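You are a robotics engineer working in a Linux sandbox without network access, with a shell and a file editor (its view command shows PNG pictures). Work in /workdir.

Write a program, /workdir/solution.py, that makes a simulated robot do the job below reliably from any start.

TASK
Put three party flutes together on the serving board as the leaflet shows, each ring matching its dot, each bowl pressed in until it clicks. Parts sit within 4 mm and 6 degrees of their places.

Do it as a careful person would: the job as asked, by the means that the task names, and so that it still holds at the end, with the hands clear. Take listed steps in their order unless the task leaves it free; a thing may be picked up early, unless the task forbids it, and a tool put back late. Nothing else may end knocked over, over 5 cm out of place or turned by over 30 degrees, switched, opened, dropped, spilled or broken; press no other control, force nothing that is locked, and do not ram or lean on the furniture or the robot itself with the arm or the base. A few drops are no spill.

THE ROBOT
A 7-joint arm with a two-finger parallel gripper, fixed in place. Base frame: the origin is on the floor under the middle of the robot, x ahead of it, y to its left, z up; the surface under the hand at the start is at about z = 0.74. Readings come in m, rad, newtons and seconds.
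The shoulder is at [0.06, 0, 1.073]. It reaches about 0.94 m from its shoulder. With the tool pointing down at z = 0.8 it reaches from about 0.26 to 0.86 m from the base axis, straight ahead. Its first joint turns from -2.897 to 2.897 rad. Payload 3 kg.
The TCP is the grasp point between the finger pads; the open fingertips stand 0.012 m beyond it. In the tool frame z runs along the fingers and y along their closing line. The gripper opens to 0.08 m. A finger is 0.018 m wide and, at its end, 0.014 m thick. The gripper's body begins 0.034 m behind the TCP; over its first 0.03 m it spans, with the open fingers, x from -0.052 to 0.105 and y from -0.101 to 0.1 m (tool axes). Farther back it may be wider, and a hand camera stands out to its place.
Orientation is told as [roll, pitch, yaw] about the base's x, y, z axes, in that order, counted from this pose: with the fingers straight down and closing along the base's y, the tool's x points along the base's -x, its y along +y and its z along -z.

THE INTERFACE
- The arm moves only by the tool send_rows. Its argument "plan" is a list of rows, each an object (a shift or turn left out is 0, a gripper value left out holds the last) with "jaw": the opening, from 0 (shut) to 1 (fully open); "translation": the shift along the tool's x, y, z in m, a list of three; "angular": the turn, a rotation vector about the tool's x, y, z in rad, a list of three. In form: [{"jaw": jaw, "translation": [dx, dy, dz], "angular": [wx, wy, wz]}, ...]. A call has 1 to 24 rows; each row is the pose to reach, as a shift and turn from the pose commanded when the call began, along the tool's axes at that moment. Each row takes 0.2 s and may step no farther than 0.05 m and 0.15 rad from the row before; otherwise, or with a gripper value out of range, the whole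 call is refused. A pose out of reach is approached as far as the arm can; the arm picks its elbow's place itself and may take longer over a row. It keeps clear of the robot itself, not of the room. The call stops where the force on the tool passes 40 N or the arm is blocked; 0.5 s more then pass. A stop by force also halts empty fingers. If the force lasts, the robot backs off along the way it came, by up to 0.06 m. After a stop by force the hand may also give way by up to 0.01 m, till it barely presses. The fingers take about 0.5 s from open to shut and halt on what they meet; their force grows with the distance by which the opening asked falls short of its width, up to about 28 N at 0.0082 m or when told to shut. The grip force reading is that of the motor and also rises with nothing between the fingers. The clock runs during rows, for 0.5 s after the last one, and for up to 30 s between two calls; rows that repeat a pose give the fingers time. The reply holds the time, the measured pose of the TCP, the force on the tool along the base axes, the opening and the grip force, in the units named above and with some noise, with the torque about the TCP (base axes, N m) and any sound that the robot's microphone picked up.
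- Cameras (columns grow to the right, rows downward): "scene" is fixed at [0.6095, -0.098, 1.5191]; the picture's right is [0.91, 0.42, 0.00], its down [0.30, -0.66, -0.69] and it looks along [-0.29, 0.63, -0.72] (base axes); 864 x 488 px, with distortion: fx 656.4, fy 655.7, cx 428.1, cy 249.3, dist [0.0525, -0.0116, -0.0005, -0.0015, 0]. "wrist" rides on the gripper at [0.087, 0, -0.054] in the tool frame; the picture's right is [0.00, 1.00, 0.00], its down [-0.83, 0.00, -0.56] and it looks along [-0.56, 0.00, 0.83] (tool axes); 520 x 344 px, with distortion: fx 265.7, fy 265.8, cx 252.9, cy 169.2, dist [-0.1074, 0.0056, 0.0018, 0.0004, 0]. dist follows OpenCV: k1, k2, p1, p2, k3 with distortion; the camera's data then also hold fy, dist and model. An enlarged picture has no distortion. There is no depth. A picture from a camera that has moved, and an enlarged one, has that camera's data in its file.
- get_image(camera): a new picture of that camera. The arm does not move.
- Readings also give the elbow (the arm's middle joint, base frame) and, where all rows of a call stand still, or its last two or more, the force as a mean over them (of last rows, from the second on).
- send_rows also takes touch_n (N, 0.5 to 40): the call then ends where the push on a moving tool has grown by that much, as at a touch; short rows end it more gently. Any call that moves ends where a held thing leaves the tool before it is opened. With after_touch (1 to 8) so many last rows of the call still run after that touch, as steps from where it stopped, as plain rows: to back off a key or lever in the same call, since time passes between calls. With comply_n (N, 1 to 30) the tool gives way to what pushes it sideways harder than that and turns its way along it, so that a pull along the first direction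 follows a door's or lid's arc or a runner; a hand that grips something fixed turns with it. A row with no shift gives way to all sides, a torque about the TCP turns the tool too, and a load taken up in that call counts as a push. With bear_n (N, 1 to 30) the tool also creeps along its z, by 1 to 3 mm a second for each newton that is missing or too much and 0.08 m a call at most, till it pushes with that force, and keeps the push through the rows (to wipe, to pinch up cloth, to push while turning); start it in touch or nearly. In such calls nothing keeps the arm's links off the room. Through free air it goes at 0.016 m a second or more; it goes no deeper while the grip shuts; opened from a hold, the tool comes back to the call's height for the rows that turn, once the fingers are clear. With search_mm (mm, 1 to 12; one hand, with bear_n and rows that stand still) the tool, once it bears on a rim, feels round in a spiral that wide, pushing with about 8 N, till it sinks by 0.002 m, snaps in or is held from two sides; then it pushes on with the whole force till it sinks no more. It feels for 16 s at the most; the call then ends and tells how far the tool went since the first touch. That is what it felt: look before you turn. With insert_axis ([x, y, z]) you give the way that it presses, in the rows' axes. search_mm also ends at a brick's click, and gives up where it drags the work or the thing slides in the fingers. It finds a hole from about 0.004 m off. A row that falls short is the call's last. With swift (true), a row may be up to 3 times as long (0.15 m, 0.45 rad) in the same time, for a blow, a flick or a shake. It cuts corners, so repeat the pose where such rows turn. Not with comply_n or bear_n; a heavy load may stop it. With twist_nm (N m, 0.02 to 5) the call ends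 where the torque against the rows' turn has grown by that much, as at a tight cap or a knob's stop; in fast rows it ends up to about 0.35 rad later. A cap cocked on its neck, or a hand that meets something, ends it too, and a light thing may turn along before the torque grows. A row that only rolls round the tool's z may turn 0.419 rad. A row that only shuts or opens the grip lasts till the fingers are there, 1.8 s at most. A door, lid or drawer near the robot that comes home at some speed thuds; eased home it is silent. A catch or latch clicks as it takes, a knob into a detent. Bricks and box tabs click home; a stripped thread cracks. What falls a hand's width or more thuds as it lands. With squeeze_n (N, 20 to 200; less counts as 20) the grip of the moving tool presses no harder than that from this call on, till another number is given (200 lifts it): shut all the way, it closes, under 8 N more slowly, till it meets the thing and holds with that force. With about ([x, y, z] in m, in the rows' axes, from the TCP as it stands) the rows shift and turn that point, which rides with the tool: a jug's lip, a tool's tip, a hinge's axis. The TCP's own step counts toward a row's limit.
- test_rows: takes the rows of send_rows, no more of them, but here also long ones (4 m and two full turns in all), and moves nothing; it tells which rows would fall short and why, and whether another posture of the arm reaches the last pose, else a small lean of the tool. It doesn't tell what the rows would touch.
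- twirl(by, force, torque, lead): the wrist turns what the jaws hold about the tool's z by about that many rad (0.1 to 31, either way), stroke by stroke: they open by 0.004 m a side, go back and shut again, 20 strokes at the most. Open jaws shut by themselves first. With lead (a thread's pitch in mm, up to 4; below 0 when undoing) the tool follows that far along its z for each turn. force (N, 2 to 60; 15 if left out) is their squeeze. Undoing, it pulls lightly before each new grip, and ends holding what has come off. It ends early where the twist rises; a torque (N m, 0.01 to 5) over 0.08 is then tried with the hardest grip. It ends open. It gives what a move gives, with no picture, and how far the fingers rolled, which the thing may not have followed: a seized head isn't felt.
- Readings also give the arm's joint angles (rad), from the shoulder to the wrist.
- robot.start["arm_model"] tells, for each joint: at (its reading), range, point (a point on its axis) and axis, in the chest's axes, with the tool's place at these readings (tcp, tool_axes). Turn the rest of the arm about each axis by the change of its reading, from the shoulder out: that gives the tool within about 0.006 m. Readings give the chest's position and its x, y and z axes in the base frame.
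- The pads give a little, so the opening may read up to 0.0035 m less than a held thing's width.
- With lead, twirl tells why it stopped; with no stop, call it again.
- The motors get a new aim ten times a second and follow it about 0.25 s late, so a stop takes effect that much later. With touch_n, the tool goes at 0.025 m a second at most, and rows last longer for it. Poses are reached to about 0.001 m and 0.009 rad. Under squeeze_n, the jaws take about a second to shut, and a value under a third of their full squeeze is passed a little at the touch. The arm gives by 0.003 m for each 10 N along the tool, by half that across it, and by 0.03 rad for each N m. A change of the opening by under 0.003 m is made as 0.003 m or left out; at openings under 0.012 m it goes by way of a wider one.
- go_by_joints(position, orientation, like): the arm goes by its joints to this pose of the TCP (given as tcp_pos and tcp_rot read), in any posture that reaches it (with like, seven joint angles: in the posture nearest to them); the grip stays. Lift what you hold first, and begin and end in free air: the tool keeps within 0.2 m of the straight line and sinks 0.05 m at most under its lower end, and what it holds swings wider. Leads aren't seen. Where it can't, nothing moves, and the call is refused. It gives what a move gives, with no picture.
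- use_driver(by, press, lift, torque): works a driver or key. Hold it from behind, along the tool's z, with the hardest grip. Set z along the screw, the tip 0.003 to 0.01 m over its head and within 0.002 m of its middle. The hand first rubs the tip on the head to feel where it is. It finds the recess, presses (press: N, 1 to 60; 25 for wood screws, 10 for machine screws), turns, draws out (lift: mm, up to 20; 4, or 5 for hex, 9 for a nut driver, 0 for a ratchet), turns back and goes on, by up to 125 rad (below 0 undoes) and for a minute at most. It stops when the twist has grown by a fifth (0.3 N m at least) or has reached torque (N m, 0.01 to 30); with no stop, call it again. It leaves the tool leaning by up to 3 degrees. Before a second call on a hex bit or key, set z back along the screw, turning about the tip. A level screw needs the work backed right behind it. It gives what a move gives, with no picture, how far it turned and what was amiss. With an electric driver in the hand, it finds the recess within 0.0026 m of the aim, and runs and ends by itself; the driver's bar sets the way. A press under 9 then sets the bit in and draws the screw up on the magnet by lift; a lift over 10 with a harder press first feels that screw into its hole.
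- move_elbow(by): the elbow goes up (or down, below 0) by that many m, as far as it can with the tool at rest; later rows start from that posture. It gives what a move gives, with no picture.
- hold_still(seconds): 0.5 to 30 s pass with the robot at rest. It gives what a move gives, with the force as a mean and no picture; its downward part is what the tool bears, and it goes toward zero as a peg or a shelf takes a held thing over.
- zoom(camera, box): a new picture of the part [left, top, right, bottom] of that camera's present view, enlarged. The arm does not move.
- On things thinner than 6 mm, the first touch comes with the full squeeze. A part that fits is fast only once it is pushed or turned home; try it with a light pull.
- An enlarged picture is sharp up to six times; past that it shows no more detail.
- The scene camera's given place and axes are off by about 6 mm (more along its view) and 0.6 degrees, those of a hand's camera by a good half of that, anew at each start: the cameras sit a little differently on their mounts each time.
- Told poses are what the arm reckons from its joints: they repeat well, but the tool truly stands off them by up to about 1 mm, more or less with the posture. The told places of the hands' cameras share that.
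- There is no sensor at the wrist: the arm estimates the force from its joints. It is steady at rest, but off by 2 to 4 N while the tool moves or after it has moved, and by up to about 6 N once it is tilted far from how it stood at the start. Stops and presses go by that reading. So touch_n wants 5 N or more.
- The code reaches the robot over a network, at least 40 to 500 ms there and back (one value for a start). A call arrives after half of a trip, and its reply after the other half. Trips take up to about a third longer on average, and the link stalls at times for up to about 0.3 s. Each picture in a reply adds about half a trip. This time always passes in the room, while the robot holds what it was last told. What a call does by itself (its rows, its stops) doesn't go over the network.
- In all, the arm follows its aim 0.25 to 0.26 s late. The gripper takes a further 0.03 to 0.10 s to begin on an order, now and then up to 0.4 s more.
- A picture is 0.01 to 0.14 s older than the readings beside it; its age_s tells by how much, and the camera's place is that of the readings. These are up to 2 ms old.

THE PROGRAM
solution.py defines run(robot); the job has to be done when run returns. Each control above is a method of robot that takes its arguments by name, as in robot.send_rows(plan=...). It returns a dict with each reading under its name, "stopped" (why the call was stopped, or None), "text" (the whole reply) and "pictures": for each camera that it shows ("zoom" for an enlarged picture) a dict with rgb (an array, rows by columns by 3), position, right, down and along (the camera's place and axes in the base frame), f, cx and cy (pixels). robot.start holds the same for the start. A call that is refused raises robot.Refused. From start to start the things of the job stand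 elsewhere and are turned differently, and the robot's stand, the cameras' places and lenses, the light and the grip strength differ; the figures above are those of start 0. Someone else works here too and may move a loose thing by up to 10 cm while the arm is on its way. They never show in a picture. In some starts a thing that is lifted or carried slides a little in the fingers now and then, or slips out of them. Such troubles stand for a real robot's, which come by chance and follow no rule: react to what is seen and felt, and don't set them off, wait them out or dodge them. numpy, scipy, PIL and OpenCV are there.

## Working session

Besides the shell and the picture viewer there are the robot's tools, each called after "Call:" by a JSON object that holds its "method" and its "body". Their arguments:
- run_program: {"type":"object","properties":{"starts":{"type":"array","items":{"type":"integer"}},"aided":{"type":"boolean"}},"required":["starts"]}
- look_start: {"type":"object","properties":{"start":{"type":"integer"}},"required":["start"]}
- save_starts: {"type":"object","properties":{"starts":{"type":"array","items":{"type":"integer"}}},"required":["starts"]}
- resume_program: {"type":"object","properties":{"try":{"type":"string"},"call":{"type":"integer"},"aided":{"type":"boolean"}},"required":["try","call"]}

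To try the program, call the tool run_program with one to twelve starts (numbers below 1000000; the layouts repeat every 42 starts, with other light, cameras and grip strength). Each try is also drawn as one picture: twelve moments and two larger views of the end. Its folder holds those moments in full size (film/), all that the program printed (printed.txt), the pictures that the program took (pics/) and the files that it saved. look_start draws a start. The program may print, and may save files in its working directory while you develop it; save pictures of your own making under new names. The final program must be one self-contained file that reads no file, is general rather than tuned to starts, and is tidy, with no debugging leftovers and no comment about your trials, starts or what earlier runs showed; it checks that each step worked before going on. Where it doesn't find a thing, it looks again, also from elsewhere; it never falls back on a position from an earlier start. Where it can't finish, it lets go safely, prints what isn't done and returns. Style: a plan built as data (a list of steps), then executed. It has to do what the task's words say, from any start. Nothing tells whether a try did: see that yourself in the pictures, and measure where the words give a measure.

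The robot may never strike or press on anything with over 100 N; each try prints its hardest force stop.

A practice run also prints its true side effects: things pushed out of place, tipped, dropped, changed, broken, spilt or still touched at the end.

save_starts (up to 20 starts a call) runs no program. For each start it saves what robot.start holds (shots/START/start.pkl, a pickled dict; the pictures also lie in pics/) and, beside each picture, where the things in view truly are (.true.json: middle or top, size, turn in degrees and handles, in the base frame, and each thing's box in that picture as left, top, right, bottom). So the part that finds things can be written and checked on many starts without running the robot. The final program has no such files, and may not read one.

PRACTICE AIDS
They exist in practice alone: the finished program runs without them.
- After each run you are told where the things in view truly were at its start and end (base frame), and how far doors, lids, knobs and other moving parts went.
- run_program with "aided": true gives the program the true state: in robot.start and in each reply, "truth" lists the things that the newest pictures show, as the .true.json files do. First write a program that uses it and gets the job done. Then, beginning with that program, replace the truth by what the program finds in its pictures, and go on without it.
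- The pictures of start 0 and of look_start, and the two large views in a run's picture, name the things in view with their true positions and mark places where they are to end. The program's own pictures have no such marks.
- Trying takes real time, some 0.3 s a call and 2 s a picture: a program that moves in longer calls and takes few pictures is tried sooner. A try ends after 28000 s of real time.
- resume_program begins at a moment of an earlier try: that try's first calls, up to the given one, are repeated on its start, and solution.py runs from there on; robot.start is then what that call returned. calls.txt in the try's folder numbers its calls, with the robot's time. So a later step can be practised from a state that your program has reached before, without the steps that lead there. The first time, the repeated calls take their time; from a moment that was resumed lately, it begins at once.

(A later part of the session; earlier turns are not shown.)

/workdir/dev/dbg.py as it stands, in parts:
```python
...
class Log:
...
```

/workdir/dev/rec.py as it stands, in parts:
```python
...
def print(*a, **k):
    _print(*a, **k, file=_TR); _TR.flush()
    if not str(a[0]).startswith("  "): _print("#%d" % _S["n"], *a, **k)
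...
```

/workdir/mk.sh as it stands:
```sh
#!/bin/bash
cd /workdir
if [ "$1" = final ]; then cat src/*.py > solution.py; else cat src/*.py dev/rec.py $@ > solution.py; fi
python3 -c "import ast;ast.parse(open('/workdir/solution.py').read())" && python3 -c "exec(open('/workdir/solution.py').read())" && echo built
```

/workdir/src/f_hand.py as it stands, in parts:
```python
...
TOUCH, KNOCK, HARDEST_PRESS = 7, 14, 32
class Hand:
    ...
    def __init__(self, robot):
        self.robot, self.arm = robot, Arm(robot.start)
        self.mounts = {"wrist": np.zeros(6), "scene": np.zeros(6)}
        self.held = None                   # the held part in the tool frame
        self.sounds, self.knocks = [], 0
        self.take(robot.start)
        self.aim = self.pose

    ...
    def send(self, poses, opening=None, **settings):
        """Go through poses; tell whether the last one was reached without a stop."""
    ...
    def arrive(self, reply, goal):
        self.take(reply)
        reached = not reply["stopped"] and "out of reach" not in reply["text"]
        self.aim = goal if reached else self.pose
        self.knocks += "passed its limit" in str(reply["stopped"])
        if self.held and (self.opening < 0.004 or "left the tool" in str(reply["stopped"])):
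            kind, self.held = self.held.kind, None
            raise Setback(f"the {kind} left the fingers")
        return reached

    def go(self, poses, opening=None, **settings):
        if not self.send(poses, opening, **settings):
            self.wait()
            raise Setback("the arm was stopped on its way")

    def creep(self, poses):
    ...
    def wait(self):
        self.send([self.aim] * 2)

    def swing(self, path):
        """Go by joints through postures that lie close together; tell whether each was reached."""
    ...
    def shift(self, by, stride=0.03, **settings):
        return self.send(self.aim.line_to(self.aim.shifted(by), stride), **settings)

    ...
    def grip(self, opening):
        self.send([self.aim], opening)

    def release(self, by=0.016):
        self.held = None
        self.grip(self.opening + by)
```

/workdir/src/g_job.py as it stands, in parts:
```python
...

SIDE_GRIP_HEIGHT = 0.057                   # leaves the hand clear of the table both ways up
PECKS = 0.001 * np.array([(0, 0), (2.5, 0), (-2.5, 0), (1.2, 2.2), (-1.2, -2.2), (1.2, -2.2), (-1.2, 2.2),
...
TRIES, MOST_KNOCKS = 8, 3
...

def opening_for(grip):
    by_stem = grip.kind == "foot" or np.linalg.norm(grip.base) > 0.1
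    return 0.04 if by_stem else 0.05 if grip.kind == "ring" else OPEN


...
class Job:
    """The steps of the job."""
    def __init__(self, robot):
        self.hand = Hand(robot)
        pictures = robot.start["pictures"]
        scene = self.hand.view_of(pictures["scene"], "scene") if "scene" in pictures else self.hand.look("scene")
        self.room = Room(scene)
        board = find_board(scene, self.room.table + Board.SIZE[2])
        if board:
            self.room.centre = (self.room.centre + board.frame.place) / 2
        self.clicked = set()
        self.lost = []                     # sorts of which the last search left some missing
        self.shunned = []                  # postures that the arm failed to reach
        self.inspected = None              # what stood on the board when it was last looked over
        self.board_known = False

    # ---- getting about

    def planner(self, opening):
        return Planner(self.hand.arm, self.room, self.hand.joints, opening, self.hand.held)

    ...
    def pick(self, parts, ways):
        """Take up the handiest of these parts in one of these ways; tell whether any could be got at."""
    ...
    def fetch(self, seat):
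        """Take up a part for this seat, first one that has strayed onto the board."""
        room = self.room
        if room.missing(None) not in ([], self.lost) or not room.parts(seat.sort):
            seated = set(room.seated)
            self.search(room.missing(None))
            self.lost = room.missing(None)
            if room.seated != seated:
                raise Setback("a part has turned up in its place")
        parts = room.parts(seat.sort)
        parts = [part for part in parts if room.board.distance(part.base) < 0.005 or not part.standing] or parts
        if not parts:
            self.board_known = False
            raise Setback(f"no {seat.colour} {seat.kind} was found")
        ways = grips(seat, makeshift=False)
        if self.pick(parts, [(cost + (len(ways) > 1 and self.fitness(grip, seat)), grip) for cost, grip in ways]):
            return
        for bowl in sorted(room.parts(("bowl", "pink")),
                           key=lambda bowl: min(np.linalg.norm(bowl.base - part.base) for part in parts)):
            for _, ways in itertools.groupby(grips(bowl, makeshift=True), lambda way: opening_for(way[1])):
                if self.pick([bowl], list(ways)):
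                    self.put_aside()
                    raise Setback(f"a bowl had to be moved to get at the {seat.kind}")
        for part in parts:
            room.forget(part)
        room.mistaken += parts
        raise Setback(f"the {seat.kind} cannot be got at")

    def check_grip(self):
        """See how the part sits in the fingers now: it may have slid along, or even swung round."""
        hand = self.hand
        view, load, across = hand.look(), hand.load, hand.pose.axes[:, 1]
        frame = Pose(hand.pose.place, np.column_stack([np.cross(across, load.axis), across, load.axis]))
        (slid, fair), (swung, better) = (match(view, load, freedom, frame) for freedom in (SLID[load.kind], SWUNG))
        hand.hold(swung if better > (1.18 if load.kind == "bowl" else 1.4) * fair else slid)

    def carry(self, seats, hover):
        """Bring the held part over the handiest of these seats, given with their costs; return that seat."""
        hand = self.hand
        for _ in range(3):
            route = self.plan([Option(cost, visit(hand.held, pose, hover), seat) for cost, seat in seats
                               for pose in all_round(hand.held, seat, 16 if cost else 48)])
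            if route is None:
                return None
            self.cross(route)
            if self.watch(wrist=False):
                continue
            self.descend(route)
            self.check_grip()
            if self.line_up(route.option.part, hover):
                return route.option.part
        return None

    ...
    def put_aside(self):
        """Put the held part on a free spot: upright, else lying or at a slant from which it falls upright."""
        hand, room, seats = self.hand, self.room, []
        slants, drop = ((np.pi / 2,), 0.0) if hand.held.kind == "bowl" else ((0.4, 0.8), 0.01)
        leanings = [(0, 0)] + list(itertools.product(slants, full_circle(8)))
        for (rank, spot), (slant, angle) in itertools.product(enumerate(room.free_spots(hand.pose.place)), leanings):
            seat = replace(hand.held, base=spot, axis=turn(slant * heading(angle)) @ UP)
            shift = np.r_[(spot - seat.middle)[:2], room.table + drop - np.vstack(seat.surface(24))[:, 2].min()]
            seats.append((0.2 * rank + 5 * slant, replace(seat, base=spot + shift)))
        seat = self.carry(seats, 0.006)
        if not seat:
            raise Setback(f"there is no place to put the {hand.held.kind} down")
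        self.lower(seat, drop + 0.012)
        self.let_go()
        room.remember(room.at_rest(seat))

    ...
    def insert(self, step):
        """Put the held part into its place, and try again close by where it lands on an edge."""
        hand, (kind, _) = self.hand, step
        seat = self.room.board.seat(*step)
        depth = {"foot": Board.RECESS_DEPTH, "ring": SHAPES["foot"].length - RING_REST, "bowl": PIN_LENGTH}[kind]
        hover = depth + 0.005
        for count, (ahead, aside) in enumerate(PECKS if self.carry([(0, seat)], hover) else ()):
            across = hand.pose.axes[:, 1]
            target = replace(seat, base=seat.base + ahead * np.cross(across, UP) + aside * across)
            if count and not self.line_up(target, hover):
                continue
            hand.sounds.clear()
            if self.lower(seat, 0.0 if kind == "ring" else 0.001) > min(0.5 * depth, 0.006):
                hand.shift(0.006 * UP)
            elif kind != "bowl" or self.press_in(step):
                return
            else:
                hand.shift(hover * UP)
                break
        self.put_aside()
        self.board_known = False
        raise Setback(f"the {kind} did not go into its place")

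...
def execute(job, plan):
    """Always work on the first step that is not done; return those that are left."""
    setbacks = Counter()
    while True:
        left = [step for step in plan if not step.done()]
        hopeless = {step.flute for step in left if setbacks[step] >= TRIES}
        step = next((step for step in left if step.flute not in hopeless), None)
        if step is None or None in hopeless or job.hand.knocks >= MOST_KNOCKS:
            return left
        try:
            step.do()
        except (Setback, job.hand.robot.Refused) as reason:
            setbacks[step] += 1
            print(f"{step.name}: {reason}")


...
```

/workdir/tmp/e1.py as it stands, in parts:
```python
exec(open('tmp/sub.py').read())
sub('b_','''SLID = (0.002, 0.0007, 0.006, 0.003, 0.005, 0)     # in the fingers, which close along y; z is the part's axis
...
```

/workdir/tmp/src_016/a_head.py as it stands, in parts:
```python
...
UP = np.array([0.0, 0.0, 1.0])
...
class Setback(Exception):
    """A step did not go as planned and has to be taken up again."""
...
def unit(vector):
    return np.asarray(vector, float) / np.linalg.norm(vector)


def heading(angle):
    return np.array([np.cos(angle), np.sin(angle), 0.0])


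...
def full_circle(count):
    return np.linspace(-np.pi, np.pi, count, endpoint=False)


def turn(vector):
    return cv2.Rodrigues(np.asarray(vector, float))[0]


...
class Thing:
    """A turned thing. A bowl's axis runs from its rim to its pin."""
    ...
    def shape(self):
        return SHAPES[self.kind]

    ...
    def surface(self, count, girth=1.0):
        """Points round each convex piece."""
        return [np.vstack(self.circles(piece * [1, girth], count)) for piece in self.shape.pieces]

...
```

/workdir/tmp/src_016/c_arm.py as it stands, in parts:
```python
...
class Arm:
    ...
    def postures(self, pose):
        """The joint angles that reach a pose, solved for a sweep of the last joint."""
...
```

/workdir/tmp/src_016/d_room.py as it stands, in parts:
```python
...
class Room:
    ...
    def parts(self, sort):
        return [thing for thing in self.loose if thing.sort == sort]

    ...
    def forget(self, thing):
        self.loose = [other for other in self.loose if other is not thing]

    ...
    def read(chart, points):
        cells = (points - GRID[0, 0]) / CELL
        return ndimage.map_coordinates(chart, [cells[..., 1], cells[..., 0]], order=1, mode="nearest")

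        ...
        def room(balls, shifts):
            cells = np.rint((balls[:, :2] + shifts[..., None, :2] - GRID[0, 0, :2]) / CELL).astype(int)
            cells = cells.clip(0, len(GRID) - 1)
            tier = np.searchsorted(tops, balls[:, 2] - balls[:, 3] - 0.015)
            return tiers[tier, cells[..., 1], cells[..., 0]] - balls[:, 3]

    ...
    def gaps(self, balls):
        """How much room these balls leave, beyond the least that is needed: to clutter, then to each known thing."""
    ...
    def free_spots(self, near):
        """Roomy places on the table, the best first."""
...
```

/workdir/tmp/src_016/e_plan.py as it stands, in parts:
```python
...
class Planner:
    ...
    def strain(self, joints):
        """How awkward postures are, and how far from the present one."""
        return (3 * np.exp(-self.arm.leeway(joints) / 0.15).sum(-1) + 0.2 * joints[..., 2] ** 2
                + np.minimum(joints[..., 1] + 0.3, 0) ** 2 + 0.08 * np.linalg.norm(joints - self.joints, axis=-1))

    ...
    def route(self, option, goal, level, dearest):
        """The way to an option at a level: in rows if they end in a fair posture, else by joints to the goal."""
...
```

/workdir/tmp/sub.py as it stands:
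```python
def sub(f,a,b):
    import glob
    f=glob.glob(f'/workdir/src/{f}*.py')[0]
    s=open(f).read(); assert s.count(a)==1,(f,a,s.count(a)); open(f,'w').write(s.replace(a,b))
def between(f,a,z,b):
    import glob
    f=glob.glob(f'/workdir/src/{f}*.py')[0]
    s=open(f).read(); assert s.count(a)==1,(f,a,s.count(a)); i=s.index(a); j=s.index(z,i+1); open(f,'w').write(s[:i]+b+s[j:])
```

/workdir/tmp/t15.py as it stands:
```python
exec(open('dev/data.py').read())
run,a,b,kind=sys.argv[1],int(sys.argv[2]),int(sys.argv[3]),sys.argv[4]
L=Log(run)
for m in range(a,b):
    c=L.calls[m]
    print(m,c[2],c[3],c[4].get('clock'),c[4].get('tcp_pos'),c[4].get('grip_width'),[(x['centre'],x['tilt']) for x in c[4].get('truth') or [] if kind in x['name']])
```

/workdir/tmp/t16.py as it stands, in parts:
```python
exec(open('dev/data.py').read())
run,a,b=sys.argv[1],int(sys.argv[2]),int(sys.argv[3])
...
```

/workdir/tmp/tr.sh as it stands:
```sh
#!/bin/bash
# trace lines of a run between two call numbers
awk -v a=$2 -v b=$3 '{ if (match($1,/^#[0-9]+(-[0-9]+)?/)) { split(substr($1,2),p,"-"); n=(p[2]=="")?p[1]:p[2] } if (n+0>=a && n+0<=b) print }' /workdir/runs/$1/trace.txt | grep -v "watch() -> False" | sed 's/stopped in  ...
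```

```bash
cd /workdir && grep calibrate_wrist runs/016_start3/trace.txt; tmp/tr.sh 016_start3 88 140; python3 tmp/t15.py 016_start3 101 140 foot | cut -c1-220; python3 tmp/t15.py 016_start3 101 140 board | cut -d'(' -f2 | uniq
```

```text
   #18-32 t=59 cpu=2.9 calibrate_wrist() -> None [ 0.0005 -0.002   0.0012 -0.0053  0.0021 -0.0147] board [0.4088 0.0205 0.7581] -173.02 ('red', 'teal', 'purple')
#81-91 t=155 cpu=1.2 pick([1 foot], [7 foot]) -> True w=0.0160 q=[ 0.92  0.9  -0.53  1.76  0.33  0.53 -2.06]
#91-91 t=155 cpu=0.8 plan([48]) -> Route(joints=True n=8 rise=3 z=[-0.25  0.   -0.97]) 
#103-104 t=171 cpu=0.5 check_grip() -> None foot/gold@[-0.0059  0.      0.0237]^[ 0.247 -0.    -0.969]
#91-108 t=175 cpu=1.4 carry([1 foot], 0.0110) -> foot/gold@[ 0.3227 -0.0006  0.7521]^[0. 0. 1.] q=[ 1.75  0.95 -1.32  2.84  1.36  1.05 -0.88]
#109 stop=row 4: TOUCH heard=None F=[-0.1, 0.5, 0.5]
#108-109 t=177 cpu=0.0 lower(foot/gold@[ 0.3227 -0.0006  0.7521]^[0. 0. 1.], 0.0010) -> 0.0060 [-0.1  0.5  0.5]
#114 stop=row 4: TOUCH heard=None F=[0.4, 0.1, 0.4]
#113-114 t=182 cpu=0.0 lower(foot/gold@[ 0.3227 -0.0006  0.7521]^[0. 0. 1.], 0.0010) -> 0.0068 [0.4 0.1 0.4]
#120 stop=row 3: TOUCH heard=None F=[-1.2, 0.5, -0.2]
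#119-120 t=188 cpu=0.0 lower(foot/gold@[ 0.3227 -0.0006  0.7521]^[0. 0. 1.], 0.0010) -> 0.0064 [-1.2  0.5 -0.2]
#124 stop=row 4: TOUCH heard=None F=[0.0, -0.4, -0.6]
#123-124 t=192 cpu=0.0 lower(foot/gold@[ 0.3227 -0.0006  0.7521]^[0. 0. 1.], 0.0010) -> 0.0061 [ 0.  -0.4 -0.6]
#128 stop=row 3: TOUCH heard=None F=[0.6, 0.5, 0.1]
#127-128 t=197 cpu=0.0 lower(foot/gold@[ 0.3227 -0.0006  0.7521]^[0. 0. 1.], 0.0010) -> 0.0066 [0.6 0.5 0.1]
#132 stop=row 4: TOUCH heard=None F=[-0.4, 0.0, 0.0]
#131-132 t=201 cpu=0.0 lower(foot/gold@[ 0.3227 -0.0006  0.7521]^[0. 0. 1.], 0.0010) -> 0.0063 [-0.4  0.   0. ]
#138 stop=row 5: TOUCH heard=None F=[-0.1, -0.5, 0.8]
#137-138 t=208 cpu=0.0 lower(foot/gold@[ 0.3227 -0.0006  0.7521]^[0. 0. 1.], 0.0010) -> 0.0005 [-0.1 -0.5  0.8]
101 get_image {'camera': 'scene'} None None None [([0.323, -0.001, 0.821], 0), ([0.497, 0.021, 0.768], 0), ([0.41, 0.01, 0.768], 0)]
102 send_rows {} 168.7 [0.3231, -0.001, 0.8302] 0.016 [([0.323, -0.001, 0.821], 0), ([0.497, 0.021, 0.768], 0), ([0.41, 0.01, 0.768], 0)]
103 send_rows {'touch_n': 14} 170.6 [0.3227, -0.0008, 0.7999] 0.016 [([0.323, -0.001, 0.791], 0), ([0.497, 0.021, 0.768], 0), ([0.41, 0.01, 0.768], 0)]
104 get_image {'camera': 'wrist'} None None None [([0.323, -0.001, 0.791], 0), ([0.497, 0.021, 0.768], 0), ([0.41, 0.01, 0.768], 0)]
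105 send_rows {'touch_n': 14} 172.6 [0.3233, -0.0008, 0.788] 0.016 [([0.324, -0.001, 0.779], 0), ([0.497, 0.021, 0.768], 0), ([0.41, 0.01, 0.768], 0)]
106 send_rows {'touch_n': 14} 173.5 [0.323, 0.0002, 0.7881] 0.016 [([0.323, 0.0, 0.779], 0), ([0.497, 0.021, 0.768], 0), ([0.41, 0.01, 0.768], 0)]
107 send_rows {'touch_n': 14} 174.4 [0.3222, -0.0011, 0.7869] 0.016 [([0.323, -0.001, 0.778], 0), ([0.497, 0.021, 0.768], 0), ([0.41, 0.01, 0.768], 0)]
108 send_rows {'touch_n': 14} 175.4 [0.3232, -0.0008, 0.7873] 0.016 [([0.324, -0.001, 0.778], 0), ([0.497, 0.021, 0.768], 0), ([0.41, 0.01, 0.768], 0)]
109 send_rows {'touch_n': 7} 176.8 [0.323, -0.0002, 0.7825] 0.016 [([0.323, 0.0, 0.774], 0), ([0.497, 0.021, 0.768], 0), ([0.41, 0.01, 0.768], 0)]
110 send_rows {} 177.7 [0.3229, -0.0003, 0.7884] 0.016 [([0.323, 0.0, 0.779], 0), ([0.497, 0.021, 0.768], 0), ([0.41, 0.01, 0.768], 0)]
111 send_rows {'touch_n': 14} 178.7 [0.3251, -0.001, 0.7876] 0.016 [([0.325, -0.001, 0.779], 0), ([0.497, 0.021, 0.768], 0), ([0.41, 0.01, 0.768], 0)]
112 send_rows {'touch_n': 14} 179.6 [0.3249, -0.001, 0.7876] 0.016 [([0.325, -0.001, 0.779], 0), ([0.497, 0.021, 0.768], 0), ([0.41, 0.01, 0.768], 0)]
113 send_rows {'touch_n': 14} 180.5 [0.3255, -0.0003, 0.7877] 0.016 [([0.326, 0.0, 0.779], 0), ([0.497, 0.021, 0.768], 0), ([0.41, 0.01, 0.768], 0)]
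114 send_rows {'touch_n': 7} 182.0 [0.325, -0.0003, 0.7833] 0.016 [([0.325, 0.0, 0.774], 0), ([0.497, 0.021, 0.768], 0), ([0.41, 0.01, 0.768], 0)]
115 send_rows {} 182.9 [0.3253, -0.0002, 0.7885] 0.016 [([0.326, 0.0, 0.779], 0), ([0.497, 0.021, 0.768], 0), ([0.41, 0.01, 0.768], 0)]
116 send_rows {'touch_n': 14} 183.8 [0.3208, -0.0006, 0.7882] 0.016 [([0.321, 0.0, 0.779], 0), ([0.497, 0.021, 0.768], 0), ([0.41, 0.01, 0.768], 0)]
117 send_rows {'touch_n': 14} 184.8 [0.3198, -0.0007, 0.7872] 0.016 [([0.32, -0.001, 0.778], 0), ([0.497, 0.021, 0.768], 0), ([0.41, 0.01, 0.768], 0)]
118 send_rows {'touch_n': 14} 185.7 [0.3208, -0.0004, 0.7874] 0.016 [([0.321, 0.0, 0.778], 0), ([0.497, 0.021, 0.768], 0), ([0.41, 0.01, 0.768], 0)]
119 send_rows {'touch_n': 14} 186.6 [0.3207, -0.0004, 0.7874] 0.016 [([0.321, 0.0, 0.778], 0), ([0.497, 0.021, 0.768], 0), ([0.41, 0.01, 0.768], 0)]
120 send_rows {'touch_n': 7} 188.0 [0.3201, -0.0006, 0.7829] 0.016 [([0.32, -0.001, 0.774], 0), ([0.497, 0.021, 0.768], 0), ([0.41, 0.01, 0.768], 0)]
121 send_rows {} 188.9 [0.32, -0.0007, 0.7885] 0.016 [([0.32, -0.001, 0.78], 0), ([0.497, 0.021, 0.768], 0), ([0.41, 0.01, 0.768], 0)]
122 send_rows {'touch_n': 14} 189.9 [0.3242, 0.0021, 0.7878] 0.016 [([0.325, 0.002, 0.779], 1), ([0.497, 0.021, 0.768], 0), ([0.41, 0.01, 0.768], 0)]
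123 send_rows {'touch_n': 14} 190.8 [0.3239, 0.002, 0.7876] 0.016 [([0.324, 0.002, 0.779], 1), ([0.497, 0.021, 0.768], 0), ([0.41, 0.01, 0.768], 0)]
124 send_rows {'touch_n': 7} 192.4 [0.3237, 0.0017, 0.7826] 0.016 [([0.324, 0.002, 0.774], 1), ([0.497, 0.021, 0.768], 0), ([0.41, 0.01, 0.768], 0)]
125 send_rows {} 193.3 [0.3237, 0.002, 0.7881] 0.016 [([0.324, 0.002, 0.779], 0), ([0.497, 0.021, 0.768], 0), ([0.41, 0.01, 0.768], 0)]
126 send_rows {'touch_n': 14} 194.3 [0.3224, -0.0029, 0.7881] 0.016 [([0.322, -0.003, 0.779], 0), ([0.497, 0.021, 0.768], 0), ([0.41, 0.01, 0.768], 0)]
127 send_rows {'touch_n': 14} 195.2 [0.3219, -0.003, 0.7873] 0.016 [([0.322, -0.003, 0.778], 0), ([0.497, 0.021, 0.768], 0), ([0.41, 0.01, 0.768], 0)]
128 send_rows {'touch_n': 7} 196.6 [0.3213, -0.003, 0.7831] 0.016 [([0.322, -0.003, 0.774], 0), ([0.497, 0.021, 0.768], 0), ([0.41, 0.01, 0.768], 0)]
129 send_rows {} 197.5 [0.3215, -0.003, 0.7886] 0.016 [([0.322, -0.003, 0.78], 0), ([0.497, 0.021, 0.768], 0), ([0.41, 0.01, 0.768], 0)]
130 send_rows {'touch_n': 14} 198.4 [0.3244, -0.0031, 0.7878] 0.016 [([0.325, -0.003, 0.779], 1), ([0.497, 0.021, 0.768], 0), ([0.41, 0.01, 0.768], 0)]
131 send_rows {'touch_n': 14} 199.4 [0.3241, -0.0025, 0.7877] 0.016 [([0.324, -0.002, 0.779], 1), ([0.497, 0.021, 0.768], 0), ([0.41, 0.01, 0.768], 0)]
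132 send_rows {'touch_n': 7} 200.9 [0.3237, -0.0021, 0.7828] 0.0158 [([0.324, -0.002, 0.774], 1), ([0.497, 0.021, 0.768], 0), ([0.41, 0.01, 0.768], 0)]
133 send_rows {} 201.8 [0.3237, -0.0022, 0.7882] 0.0158 [([0.324, -0.002, 0.779], 1), ([0.497, 0.021, 0.768], 0), ([0.41, 0.01, 0.768], 0)]
134 send_rows {'touch_n': 14} 202.8 [0.3214, 0.0006, 0.7885] 0.0158 [([0.322, 0.001, 0.78], 1), ([0.497, 0.021, 0.768], 0), ([0.41, 0.01, 0.768], 0)]
135 send_rows {'touch_n': 14} 203.7 [0.3219, 0.0021, 0.7871] 0.0158 [([0.322, 0.002, 0.778], 1), ([0.497, 0.021, 0.768], 0), ([0.41, 0.01, 0.768], 0)]
136 send_rows {'touch_n': 14} 204.6 [0.3217, 0.0021, 0.7872] 0.0158 [([0.322, 0.002, 0.778], 1), ([0.497, 0.021, 0.768], 0), ([0.41, 0.01, 0.768], 0)]
137 send_rows {'touch_n': 14} 205.6 [0.3208, 0.001, 0.788] 0.0158 [([0.321, 0.001, 0.779], 1), ([0.497, 0.021, 0.768], 0), ([0.41, 0.01, 0.768], 0)]
138 send_rows {'touch_n': 7} 207.5 [0.3217, 0.001, 0.777] 0.0158 [([0.322, 0.001, 0.768], 0), ([0.497, 0.021, 0.768], 0), ([0.41, 0.01, 0.768], 0)]
139 send_rows {} 208.7 [0.3216, 0.001, 0.7771] 0.0318 [([0.322, 0.001, 0.768], 0), ([0.497, 0.021, 0.768], 0), ([0.41, 0.01, 0.768], 0)]
[0.408, 0.021, 0.749], 0)]
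[0.409, 0.021, 0.749], 0)]
```

```bash
cd /workdir && python3 - <<'E'
exec(open('tmp/sub.py').read())
sub('f_','''        self.knocks += "passed its limit" in str(reply["stopped"])
''','')
sub('f_','''        if not self.send(poses, opening, **settings):
            self.wait()
''','''        if not self.send(poses, opening, **settings):
            self.stops += 1
            self.wait()
''')
sub('f_','self.sounds, self.knocks = [], 0','self.sounds, self.stops = [], 0')
sub('g_','job.hand.knocks >= MOST_KNOCKS','job.hand.stops >= MOST_STOPS')
between('g_','SIDE_GRIP_HEIGHT = 0.057','def opening_for','''SIDE_GRIP_HEIGHT = 0.055                   # leaves the hand clear of the table and, upside down, of the board
TRIES, MOST_STOPS = 8, 4

# Where to feel for a hole, ahead and aside of where it should be, in units of the play that it leaves.
PECKS = [(0, 0)] + [radius * heading(first + sixth * np.pi / 3)[:2]
                    for radius, first in ((1, 0), (2, 0), (1.73, np.pi / 6)) for sixth in (0, 3, 1, 4, 2, 5)]
PLAY = {"foot": 0.0017, "ring": 0.0025, "bowl": 0.0025}


def grip_on(part, height, lean, ahead=0.002):
    """The part in the tool frame, with this height of its axis between the pads."""
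    axis = np.array([np.sin(lean), 0, -np.cos(lean)])
    return replace(part, base=ahead * UP - height * axis, axis=axis)


def grips(part, makeshift):
    """The ways to hold a part, each with its cost. A makeshift grip only serves to stand it up elsewhere."""
    leans, slants = (0, 0.25, -0.25, 0.5, -0.45, 0.8, 1.05), (0, 0.2, -0.2, 0.4, -0.4, 0.7, -0.7)
    if not makeshift:
        if part.kind == "bowl":
            return [(0.0, grip_on(part, SIDE_GRIP_HEIGHT, np.pi / 2))]
        heights = [0.023 if part.kind == "foot" else 0.002 + 0.01 * np.cos(lean) + 0.009 * abs(np.sin(lean))
                   for lean in leans]
        return [(abs(lean), grip_on(part, height, lean)) for height, lean in zip(heights, leans)]
    if part.kind == "foot":
        return [(abs(slant), grip_on(part, 0.021, side * 1.3 + slant, 0.0065)) for side in (-1, 1) for slant in slants]
    if part.kind == "ring":
        return [(abs(slant), grip_on(part, part.shape.waist, 1.4 + slant)) for slant in slants]
    if part.standing:
        return [(abs(lean), grip_on(part, 0.138, lean)) for lean in leans]
    return [(abs(slant), grip_on(part, height, np.pi / 2 + slant)) for height in (0.03, 0.07, 0.118) for slant in slants]


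''')
between('g_','''        for bowl in sorted(room.parts(("bowl", "pink")),''','''        for part in parts:
            room.forget(part)''','''        gaps = {thing: min(np.linalg.norm(thing.base - part.base) for part in parts)
                for thing in room.loose if thing.kind == "bowl" or not thing.standing}
        for thing in sorted((thing for thing in gaps if gaps[thing] < 0.16), key=gaps.get):
            for _, ways in itertools.groupby(grips(thing, makeshift=True), lambda way: opening_for(way[1])):
                if self.pick([thing], list(ways)):
                    self.put_aside()
                    raise Setback(f"a {thing.kind} had to be put elsewhere first")
''')
sub('g_','else ((0.4, 0.8), 0.01)','else ((0.5, 0.8, 1.0), 0.01)')
sub('g_','''seat.base + ahead * np.cross(across, UP) + aside * across)''','''seat.base + PLAY[kind] * (ahead * np.cross(across, UP) + aside * across))''')
sub('g_','''        self.check_grip()
        aside = hand.load''','''        self.board_known = False
        self.check_grip()
        aside = hand.load''')
E
cat > dev/drop.py <<'E'


# ================= development only: let go of parts on purpose, to practise the recovery
_dice = {}
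_cross = Job.cross
def _dropping_cross(self, route):
    hand = self.hand
    if not _dice:
        _dice["rng"] = np.random.default_rng(int(abs(hand.arm.zero).sum() * 1e4) + SEED)
        _dice["left"] = {k: int(_dice["rng"].integers(0, 3)) for k in KINDS}
    rng, left = _dice["rng"], _dice["left"]
    if hand.held and hand.held.kind in left:
        kind = hand.held.kind
        left[kind] -= 1
        if left[kind] < 0:
            if kind != "bowl" and TIP:
                seats = [(0.01 + 0.1 * k, replace(hand.held, base=spot + 0.07 * UP, axis=turn((1.65 if kind == "foot" else 1.57) * heading(a)) @ UP))
                         for k, spot in enumerate(self.room.free_spots(hand.pose.place)) for a in full_circle(8)]
                del left[kind]
                if self.carry(seats, 0.0):
                    hand.shift(-0.03 * UP, 0.003, touch_n=TOUCH); hand.shift(0.003 * UP)
                    hand.release(0.06)
                    hand.wait()
                    raise Setback("DEV tipped the " + kind)
                raise Setback("DEV could not tip")
            del left[kind]
            hand.go(route.rise)
            cut = max(1, int(len(route.crossing) * rng.uniform(*WHEN)))
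            if route.by_joints:
                hand.swing(route.crossing[:cut]); hand.release(0.01)
            else:
                hand.go(route.crossing[:max(cut - 3, 0)])
                hand.held = None
                hand.go(route.crossing[max(cut - 3, 0):cut], hand.opening + 0.012)
            hand.wait()
            print("   DEV drop at %d/%d %s z=%s x=%s" % (cut, len(route.crossing), hand.pose.place, hand.pose.axes[:, 2].round(2), hand.pose.axes[:, 0].round(2)))
            raise Setback("DEV dropped the " + kind)
    return _cross(self, route)
Job.cross = _dropping_cross
E
echo 'SEED, KINDS, TIP, WHEN = 0, ("foot", "ring", "bowl"), True, (0.05, 1.0)' > tmp/cfg.py; ./mk.sh tmp/cfg.py dev/drop.py; rm -f trace.txt
cat > tmp/t17.py <<'E'
exec(open('dev/data.py').read())
L=Log('017_start30'); n=115
h=L.hand(n); r=L.room(n)
j=Job.__new__(Job); j.hand=h; j.room=r; j.shunned=[]
ring=Thing('ring','red',np.array([0.5751,0.0759,0.7552]),unit([0.997,-0.077,0.006]))
things=[ring]
for a in (0,1.5,3,4.5):
    f=Thing('foot','gold',np.array([0.6,0.1,0.76]),np.cos(.61)*heading(a)-np.sin(.61)*UP); f.base[2]+=r.table-np.vstack(f.surface(48))[:,2].min(); things.append(f)
class Stop(Exception): pass
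def cross(route): j.route=route; raise Stop
j.cross=cross; base=list(r.loose); q0=h.joints
for t in things:
    r.loose=base+[t]; h.held=None; h.joints=q0; h.opening=0.08
    try: print(t.kind,j.pick([t],grips(t,True)))
    except Stop:
        o=j.route.option; print(t.kind,'grip',o.grip.axis,'z',o.poses[-1].axes[:,2],'y',o.poses[-1].axes[:,1])
        P=h.arm.postures(o.poses[-1]); h.joints=P[np.argmin(j.planner(.04).strain(P))]; h.pose=h.aim=o.poses[-1]; h.held=o.grip; h.opening=0.03 if t.kind=='ring' else 0.016; r.loose=base
        t0=time.time()
        try: j.put_aside()
        except Stop: o=j.route.option; print('   aside',o.part.base,o.part.axis,'z',o.poses[-1].axes[:,2],'y',o.poses[-1].axes[:,1],time.time()-t0)
        except Setback as e: print('   ',e)
E
python3 tmp/t17.py
```

```text
built
ring grip [ 0.9854  0.     -0.17  ] z [-0.164   0.0064 -0.9864] y [-0.077  -0.997   0.0064]
   aside [0.6481 0.1119 0.7566] [ 0.339  -0.339   0.8776] z [ 0.5835 -0.5232 -0.6212] y [-0.6796 -0.7333 -0.0207] 2.200536012649536
foot grip [-0.9917  0.      0.1288] z [-0.4625  0.     -0.8866] y [0. 1. 0.]
   aside [0.6218 0.1982 0.773 ] [-0.595   0.595   0.5403] z [-0.381   0.526  -0.7604] y [-0.7428 -0.6638 -0.087 ] 4.745978116989136
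foot grip [-0.9917  0.      0.1288] z [-0.0214 -0.4621 -0.8866] y [-0.9979  0.0642 -0.0094]
   aside [0.6218 0.1682 0.773 ] [-0.595   0.595   0.5403] z [-0.381   0.526  -0.7604] y [-0.7428 -0.6638 -0.087 ] 4.338591575622559
foot grip [-0.9917  0.      0.1288] z [ 0.4626 -0.0297 -0.8861] y [-0.1205 -0.9923 -0.0297]
   aside [0.6218 0.1682 0.773 ] [-0.595   0.595   0.5403] z [-0.381   0.526  -0.7604] y [-0.7428 -0.6638 -0.087 ] 4.316861391067505
foot grip [0.9917 0.     0.1288] z [ 0.0108  0.4685 -0.8834] y [-0.9844  0.1602  0.0729]
   aside [0.65   0.1114 0.7631] [ 0.     -0.4794  0.8776] z [-0.0482 -0.931  -0.3618] y [-0.9988  0.0427  0.0233] 2.020115852355957
```

Call:
{"method": "run_program", "body": {"starts": [43,47,50,53,58,61], "aided": true}}

```text
start 43: the program ran to its end; ended at 677 s after 410 calls; force stops 0; side effects: none; picture: runs/018_start43/film.png
truly, at the start (base frame, m): serving board middle [0.472, 0.127, 0.749], turned 7.0 degrees; flute foot middle [0.444, 0.262, 0.756], turned 141.0 degrees; red marker ring middle [0.514, 0.001, 0.745], turned -84.0 degrees; flute foot middle [0.534, 0.49, 0.756], turned -18.0 degrees; teal marker ring middle [0.336, 0.32, 0.745], turned -5.0 degrees; flute foot middle [0.557, 0.274, 0.756], turned 63.0 degrees; purple marker ring middle [0.593, 0.376, 0.745], turned -35.0 degrees; flute bowl middle [0.457, -0.084, 0.816], turned -68.0 degrees; flute bowl middle [0.6, -0.165, 0.816], turned -122.0 degrees; flute bowl middle [0.579, -0.067, 0.816], turned -96.0 degrees; e-shaped letter middle [0.59, -0.374, 0.794], turned -90.0 degrees; s-shaped letter middle [0.59, -0.45, 0.794], turned 90.0 degrees
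truly, at the end (base frame, m): serving board middle [0.472, 0.127, 0.749], turned 7.0 degrees; flute foot middle [0.384, 0.127, 0.768], turned 44.0 degrees; red marker ring middle [0.384, 0.127, 0.765], turned -136.0 degrees; flute foot middle [0.559, 0.148, 0.768], turned -71.0 degrees; teal marker ring middle [0.471, 0.138, 0.765], turned -51.0 degrees; flute foot middle [0.471, 0.138, 0.768], turned 92.0 degrees; purple marker ring middle [0.558, 0.148, 0.765], turned -60.0 degrees; flute bowl middle [0.559, 0.148, 0.848], turned 179.0 degrees; flute bowl middle [0.471, 0.138, 0.848], turned -126.0 degrees; flute bowl middle [0.384, 0.127, 0.848], turned -128.0 degrees
#96 put the foot at the red dot: DEV tipped the foot
#132 put the foot at the red dot: a foot had to be put elsewhere first
#162 put the ring at the purple dot: the ring is not as it was seen
#193 put the ring at the purple dot: DEV tipped the ring
#364 put the bowl at the red dot: DEV dropped the bowl
#410 The three flutes are put together.
#410 END calls=410 clock=676 cpu=81

start 47: the program ran to its end; ended at 545 s after 358 calls; force stops 0; side effects: none; picture: runs/018_start47/film.png
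truly, at the start (base frame, m): serving board middle [0.42, 0.26, 0.749], turned 77.0 degrees; flute foot middle [0.754, 0.318, 0.756], turned 87.0 degrees; red marker ring middle [0.444, -0.275, 0.745], turned 173.0 degrees; flute foot middle [0.674, 0.201, 0.756], turned 16.0 degrees; teal marker ring middle [0.671, 0.111, 0.745], turned 162.0 degrees; flute foot middle [0.616, 0.307, 0.756], turned -30.0 degrees; purple marker ring middle [0.572, 0.057, 0.745], turned 50.0 degrees; flute bowl middle [0.505, -0.125, 0.816], turned -75.0 degrees; flute bowl middle [0.629, -0.205, 0.816], turned -51.0 degrees; flute bowl middle [0.69, 0.0, 0.816], turned -68.0 degrees; e-shaped letter middle [0.64, -0.424, 0.794], turned -90.0 degrees; s-shaped letter middle [0.64, -0.5, 0.794], turned 90.0 degrees
truly, at the end (base frame, m): serving board middle [0.42, 0.26, 0.749], turned 77.0 degrees; flute foot middle [0.391, 0.178, 0.768], turned 71.0 degrees; red marker ring middle [0.392, 0.177, 0.765], turned -89.0 degrees; flute foot middle [0.41, 0.262, 0.768], turned -22.0 degrees; teal marker ring middle [0.409, 0.262, 0.765], turned 29.0 degrees; flute foot middle [0.429, 0.348, 0.768], turned -15.0 degrees; purple marker ring middle [0.429, 0.349, 0.765], turned 102.0 degrees; flute bowl middle [0.429, 0.348, 0.848], turned 128.0 degrees; flute bowl middle [0.41, 0.262, 0.848], turned -152.0 degrees; flute bowl middle [0.391, 0.178, 0.848], turned -121.0 degrees
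#35 put the foot at the purple dot: DEV could not tip
#149 put the ring at the teal dot: DEV tipped the ring
#185 put the ring at the teal dot: a ring had to be put elsewhere first
#214 put the ring at the red dot: the ring is not where it was seen
#316 put the bowl at the red dot: DEV dropped the bowl
#358 The three flutes are put together.
#358 END calls=358 clock=545 cpu=74

start 50: the program ran to its end; ended at 583 s after 369 calls; force stops 0; side effects: none; picture: runs/018_start50/film.png
truly, at the start (base frame, m): serving board middle [0.493, 0.526, 0.749], turned -62.0 degrees; flute foot middle [0.243, 0.656, 0.756], turned 44.0 degrees; red marker ring middle [0.679, 0.305, 0.745], turned -166.0 degrees; flute foot middle [0.325, 0.696, 0.756], turned -82.0 degrees; teal marker ring middle [0.304, 0.457, 0.745], turned -63.0 degrees; flute foot middle [0.438, 0.78, 0.756], turned -43.0 degrees; purple marker ring middle [0.674, 0.53, 0.745], turned -7.0 degrees; flute bowl middle [0.486, 0.304, 0.816], turned -40.0 degrees; flute bowl middle [0.598, 0.288, 0.816], turned -27.0 degrees; flute bowl middle [0.691, 0.385, 0.816], turned -53.0 degrees
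truly, at the end (base frame, m): serving board middle [0.493, 0.526, 0.749], turned -62.0 degrees; flute foot middle [0.46, 0.608, 0.768], turned 8.0 degrees; red marker ring middle [0.461, 0.609, 0.765], turned -143.0 degrees; flute foot middle [0.502, 0.53, 0.768], turned -135.0 degrees; teal marker ring middle [0.501, 0.53, 0.765], turned -116.0 degrees; flute foot middle [0.543, 0.452, 0.768], turned -134.0 degrees; purple marker ring middle [0.543, 0.453, 0.765], turned -177.0 degrees; flute bowl middle [0.502, 0.53, 0.848], turned 115.0 degrees; flute bowl middle [0.46, 0.608, 0.848], turned 162.0 degrees; flute bowl middle [0.543, 0.452, 0.848], turned -129.0 degrees; flute leaflet middle [0.779, 0.653, 0.873], turned -44.0 degrees
#84 put the foot at the purple dot: DEV could not tip
#174 put the ring at the purple dot: DEV tipped the ring
#207 put the ring at the purple dot: a ring had to be put elsewhere first
#310 put the bowl at the teal dot: the bowl was not seen in its place
#330 put the bowl at the purple dot: DEV dropped the bowl
#369 The three flutes are put together.
#369 END calls=369 clock=582 cpu=72

start 53: the program ran to its end; ended at 706 s after 431 calls; force stops 0; side effects: none; picture: runs/018_start53/film.png
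truly, at the start (base frame, m): serving board middle [0.451, 0.084, 0.749], turned -170.0 degrees; flute foot middle [0.454, 0.413, 0.756], turned 174.0 degrees; red marker ring middle [0.718, -0.236, 0.745], turned -8.0 degrees; flute foot middle [0.539, 0.348, 0.756], turned 8.0 degrees; teal marker ring middle [0.641, 0.221, 0.745], turned -130.0 degrees; flute foot middle [0.667, 0.411, 0.756], turned -65.0 degrees; purple marker ring middle [0.595, -0.226, 0.745], turned -84.0 degrees; flute bowl middle [0.484, -0.085, 0.816], turned -80.0 degrees; flute bowl middle [0.531, -0.165, 0.816], turned -67.0 degrees; flute bowl middle [0.674, -0.057, 0.816], turned -70.0 degrees
truly, at the end (base frame, m): serving board middle [0.451, 0.084, 0.749], turned -170.0 degrees; flute foot middle [0.365, 0.06, 0.768], turned 14.0 degrees; red marker ring middle [0.541, 0.09, 0.765], turned 60.0 degrees; flute foot middle [0.54, 0.09, 0.768], turned -44.0 degrees; teal marker ring middle [0.454, 0.074, 0.765], turned -63.0 degrees; flute foot middle [0.453, 0.075, 0.768], turned -73.0 degrees; purple marker ring middle [0.365, 0.059, 0.765], turned -62.0 degrees; flute bowl middle [0.365, 0.06, 0.848], turned 101.0 degrees; flute bowl middle [0.453, 0.075, 0.848], turned 79.0 degrees; flute bowl middle [0.54, 0.09, 0.848], turned -134.0 degrees
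#55 put the foot at the teal dot: DEV could not tip
#57 put the foot at the teal dot: the foot left the fingers
#112 put the ring at the red dot: the ring is not where it was seen
#122 put the ring at the red dot: DEV could not tip
#194 put the bowl at the red dot: DEV dropped the bowl
#259 put the bowl at the teal dot: a bowl had to be put elsewhere first
#389 put the bowl at the purple dot: the bowl did not go into its place
#431 The three flutes are put together.
#431 END calls=431 clock=706 cpu=112

start 58: the program ran to its end; ended at 515 s after 305 calls; force stops 0; side effects: none; picture: runs/018_start58/film.png
truly, at the start (base frame, m): serving board middle [0.58, 0.131, 0.749], turned 101.0 degrees; flute foot middle [0.473, 0.44, 0.756], turned -171.0 degrees; red marker ring middle [0.506, 0.314, 0.745], turned -173.0 degrees; flute foot middle [0.687, 0.455, 0.756], turned -112.0 degrees; teal marker ring middle [0.725, 0.237, 0.745], turned 110.0 degrees; flute foot middle [0.615, 0.343, 0.756], turned 40.0 degrees; purple marker ring middle [0.613, -0.059, 0.745], turned 50.0 degrees; flute bowl middle [0.429, 0.028, 0.816], turned -69.0 degrees; flute bowl middle [0.511, -0.104, 0.816], turned -69.0 degrees; flute bowl middle [0.69, -0.085, 0.816], turned -61.0 degrees; e-shaped letter middle [0.64, -0.374, 0.794], turned -90.0 degrees; s-shaped letter middle [0.64, -0.45, 0.794], turned 90.0 degrees; r-shaped letter middle [0.64, -0.526, 0.795], turned -90.0 degrees
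truly, at the end (base frame, m): serving board middle [0.58, 0.131, 0.749], turned 101.0 degrees; flute foot middle [0.552, 0.216, 0.768], turned 153.0 degrees; red marker ring middle [0.587, 0.041, 0.765], turned -165.0 degrees; flute foot middle [0.587, 0.042, 0.768], turned -140.0 degrees; teal marker ring middle [0.57, 0.129, 0.765], turned 143.0 degrees; flute foot middle [0.57, 0.129, 0.768], turned 10.0 degrees; purple marker ring middle [0.552, 0.216, 0.765], turned 144.0 degrees; flute bowl middle [0.552, 0.216, 0.848], turned 63.0 degrees; flute bowl middle [0.57, 0.129, 0.848], turned -171.0 degrees; flute bowl middle [0.587, 0.042, 0.848], turned -131.0 degrees; flute leaflet middle [0.918, 0.126, 0.873], turned -93.0 degrees
#81 put the foot at the red dot: DEV could not tip
#136 put the ring at the teal dot: the ring left the fingers
#261 put the bowl at the red dot: DEV dropped the bowl
#305 The three flutes are put together.
#305 END calls=305 clock=515 cpu=63

start 61: the program ran to its end; ended at 541 s after 320 calls; force stops 0; side effects: none; picture: runs/018_start61/film.png
truly, at the start (base frame, m): serving board middle [0.311, 0.474, 0.749], turned -152.0 degrees; flute foot middle [0.214, 0.601, 0.756], turned 147.0 degrees; red marker ring middle [0.386, 0.331, 0.745], turned 102.0 degrees; flute foot middle [0.32, 0.76, 0.756], turned -31.0 degrees; teal marker ring middle [0.499, 0.436, 0.745], turned -83.0 degrees; flute foot middle [0.167, 0.729, 0.756], turned -141.0 degrees; purple marker ring middle [0.629, 0.471, 0.745], turned 11.0 degrees; flute bowl middle [0.457, 0.365, 0.816], turned -32.0 degrees; flute bowl middle [0.518, 0.262, 0.816], turned -68.0 degrees; flute bowl middle [0.545, 0.525, 0.816], turned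 -68.0 degrees
truly, at the end (base frame, m): serving board middle [0.311, 0.474, 0.749], turned -152.0 degrees; flute foot middle [0.393, 0.506, 0.768], turned 139.0 degrees; red marker ring middle [0.393, 0.505, 0.765], turned 109.0 degrees; flute foot middle [0.237, 0.424, 0.768], turned 80.0 degrees; teal marker ring middle [0.316, 0.465, 0.765], turned -9.0 degrees; flute foot middle [0.315, 0.465, 0.768], turned 171.0 degrees; purple marker ring middle [0.237, 0.424, 0.765], turned -179.0 degrees; flute bowl middle [0.315, 0.465, 0.848], turned 34.0 degrees; flute bowl middle [0.393, 0.506, 0.848], turned 128.0 degrees; flute bowl middle [0.237, 0.424, 0.848], turned -77.0 degrees; flute leaflet middle [0.57, 0.757, 0.873], turned -45.0 degrees
#36 put the foot at the red dot: DEV could not tip
#165 put the ring at the purple dot: DEV tipped the ring
#247 put the bowl at the teal dot: DEV dropped the bowl
#320 The three flutes are put together.
#320 END calls=320 clock=541 cpu=68
```

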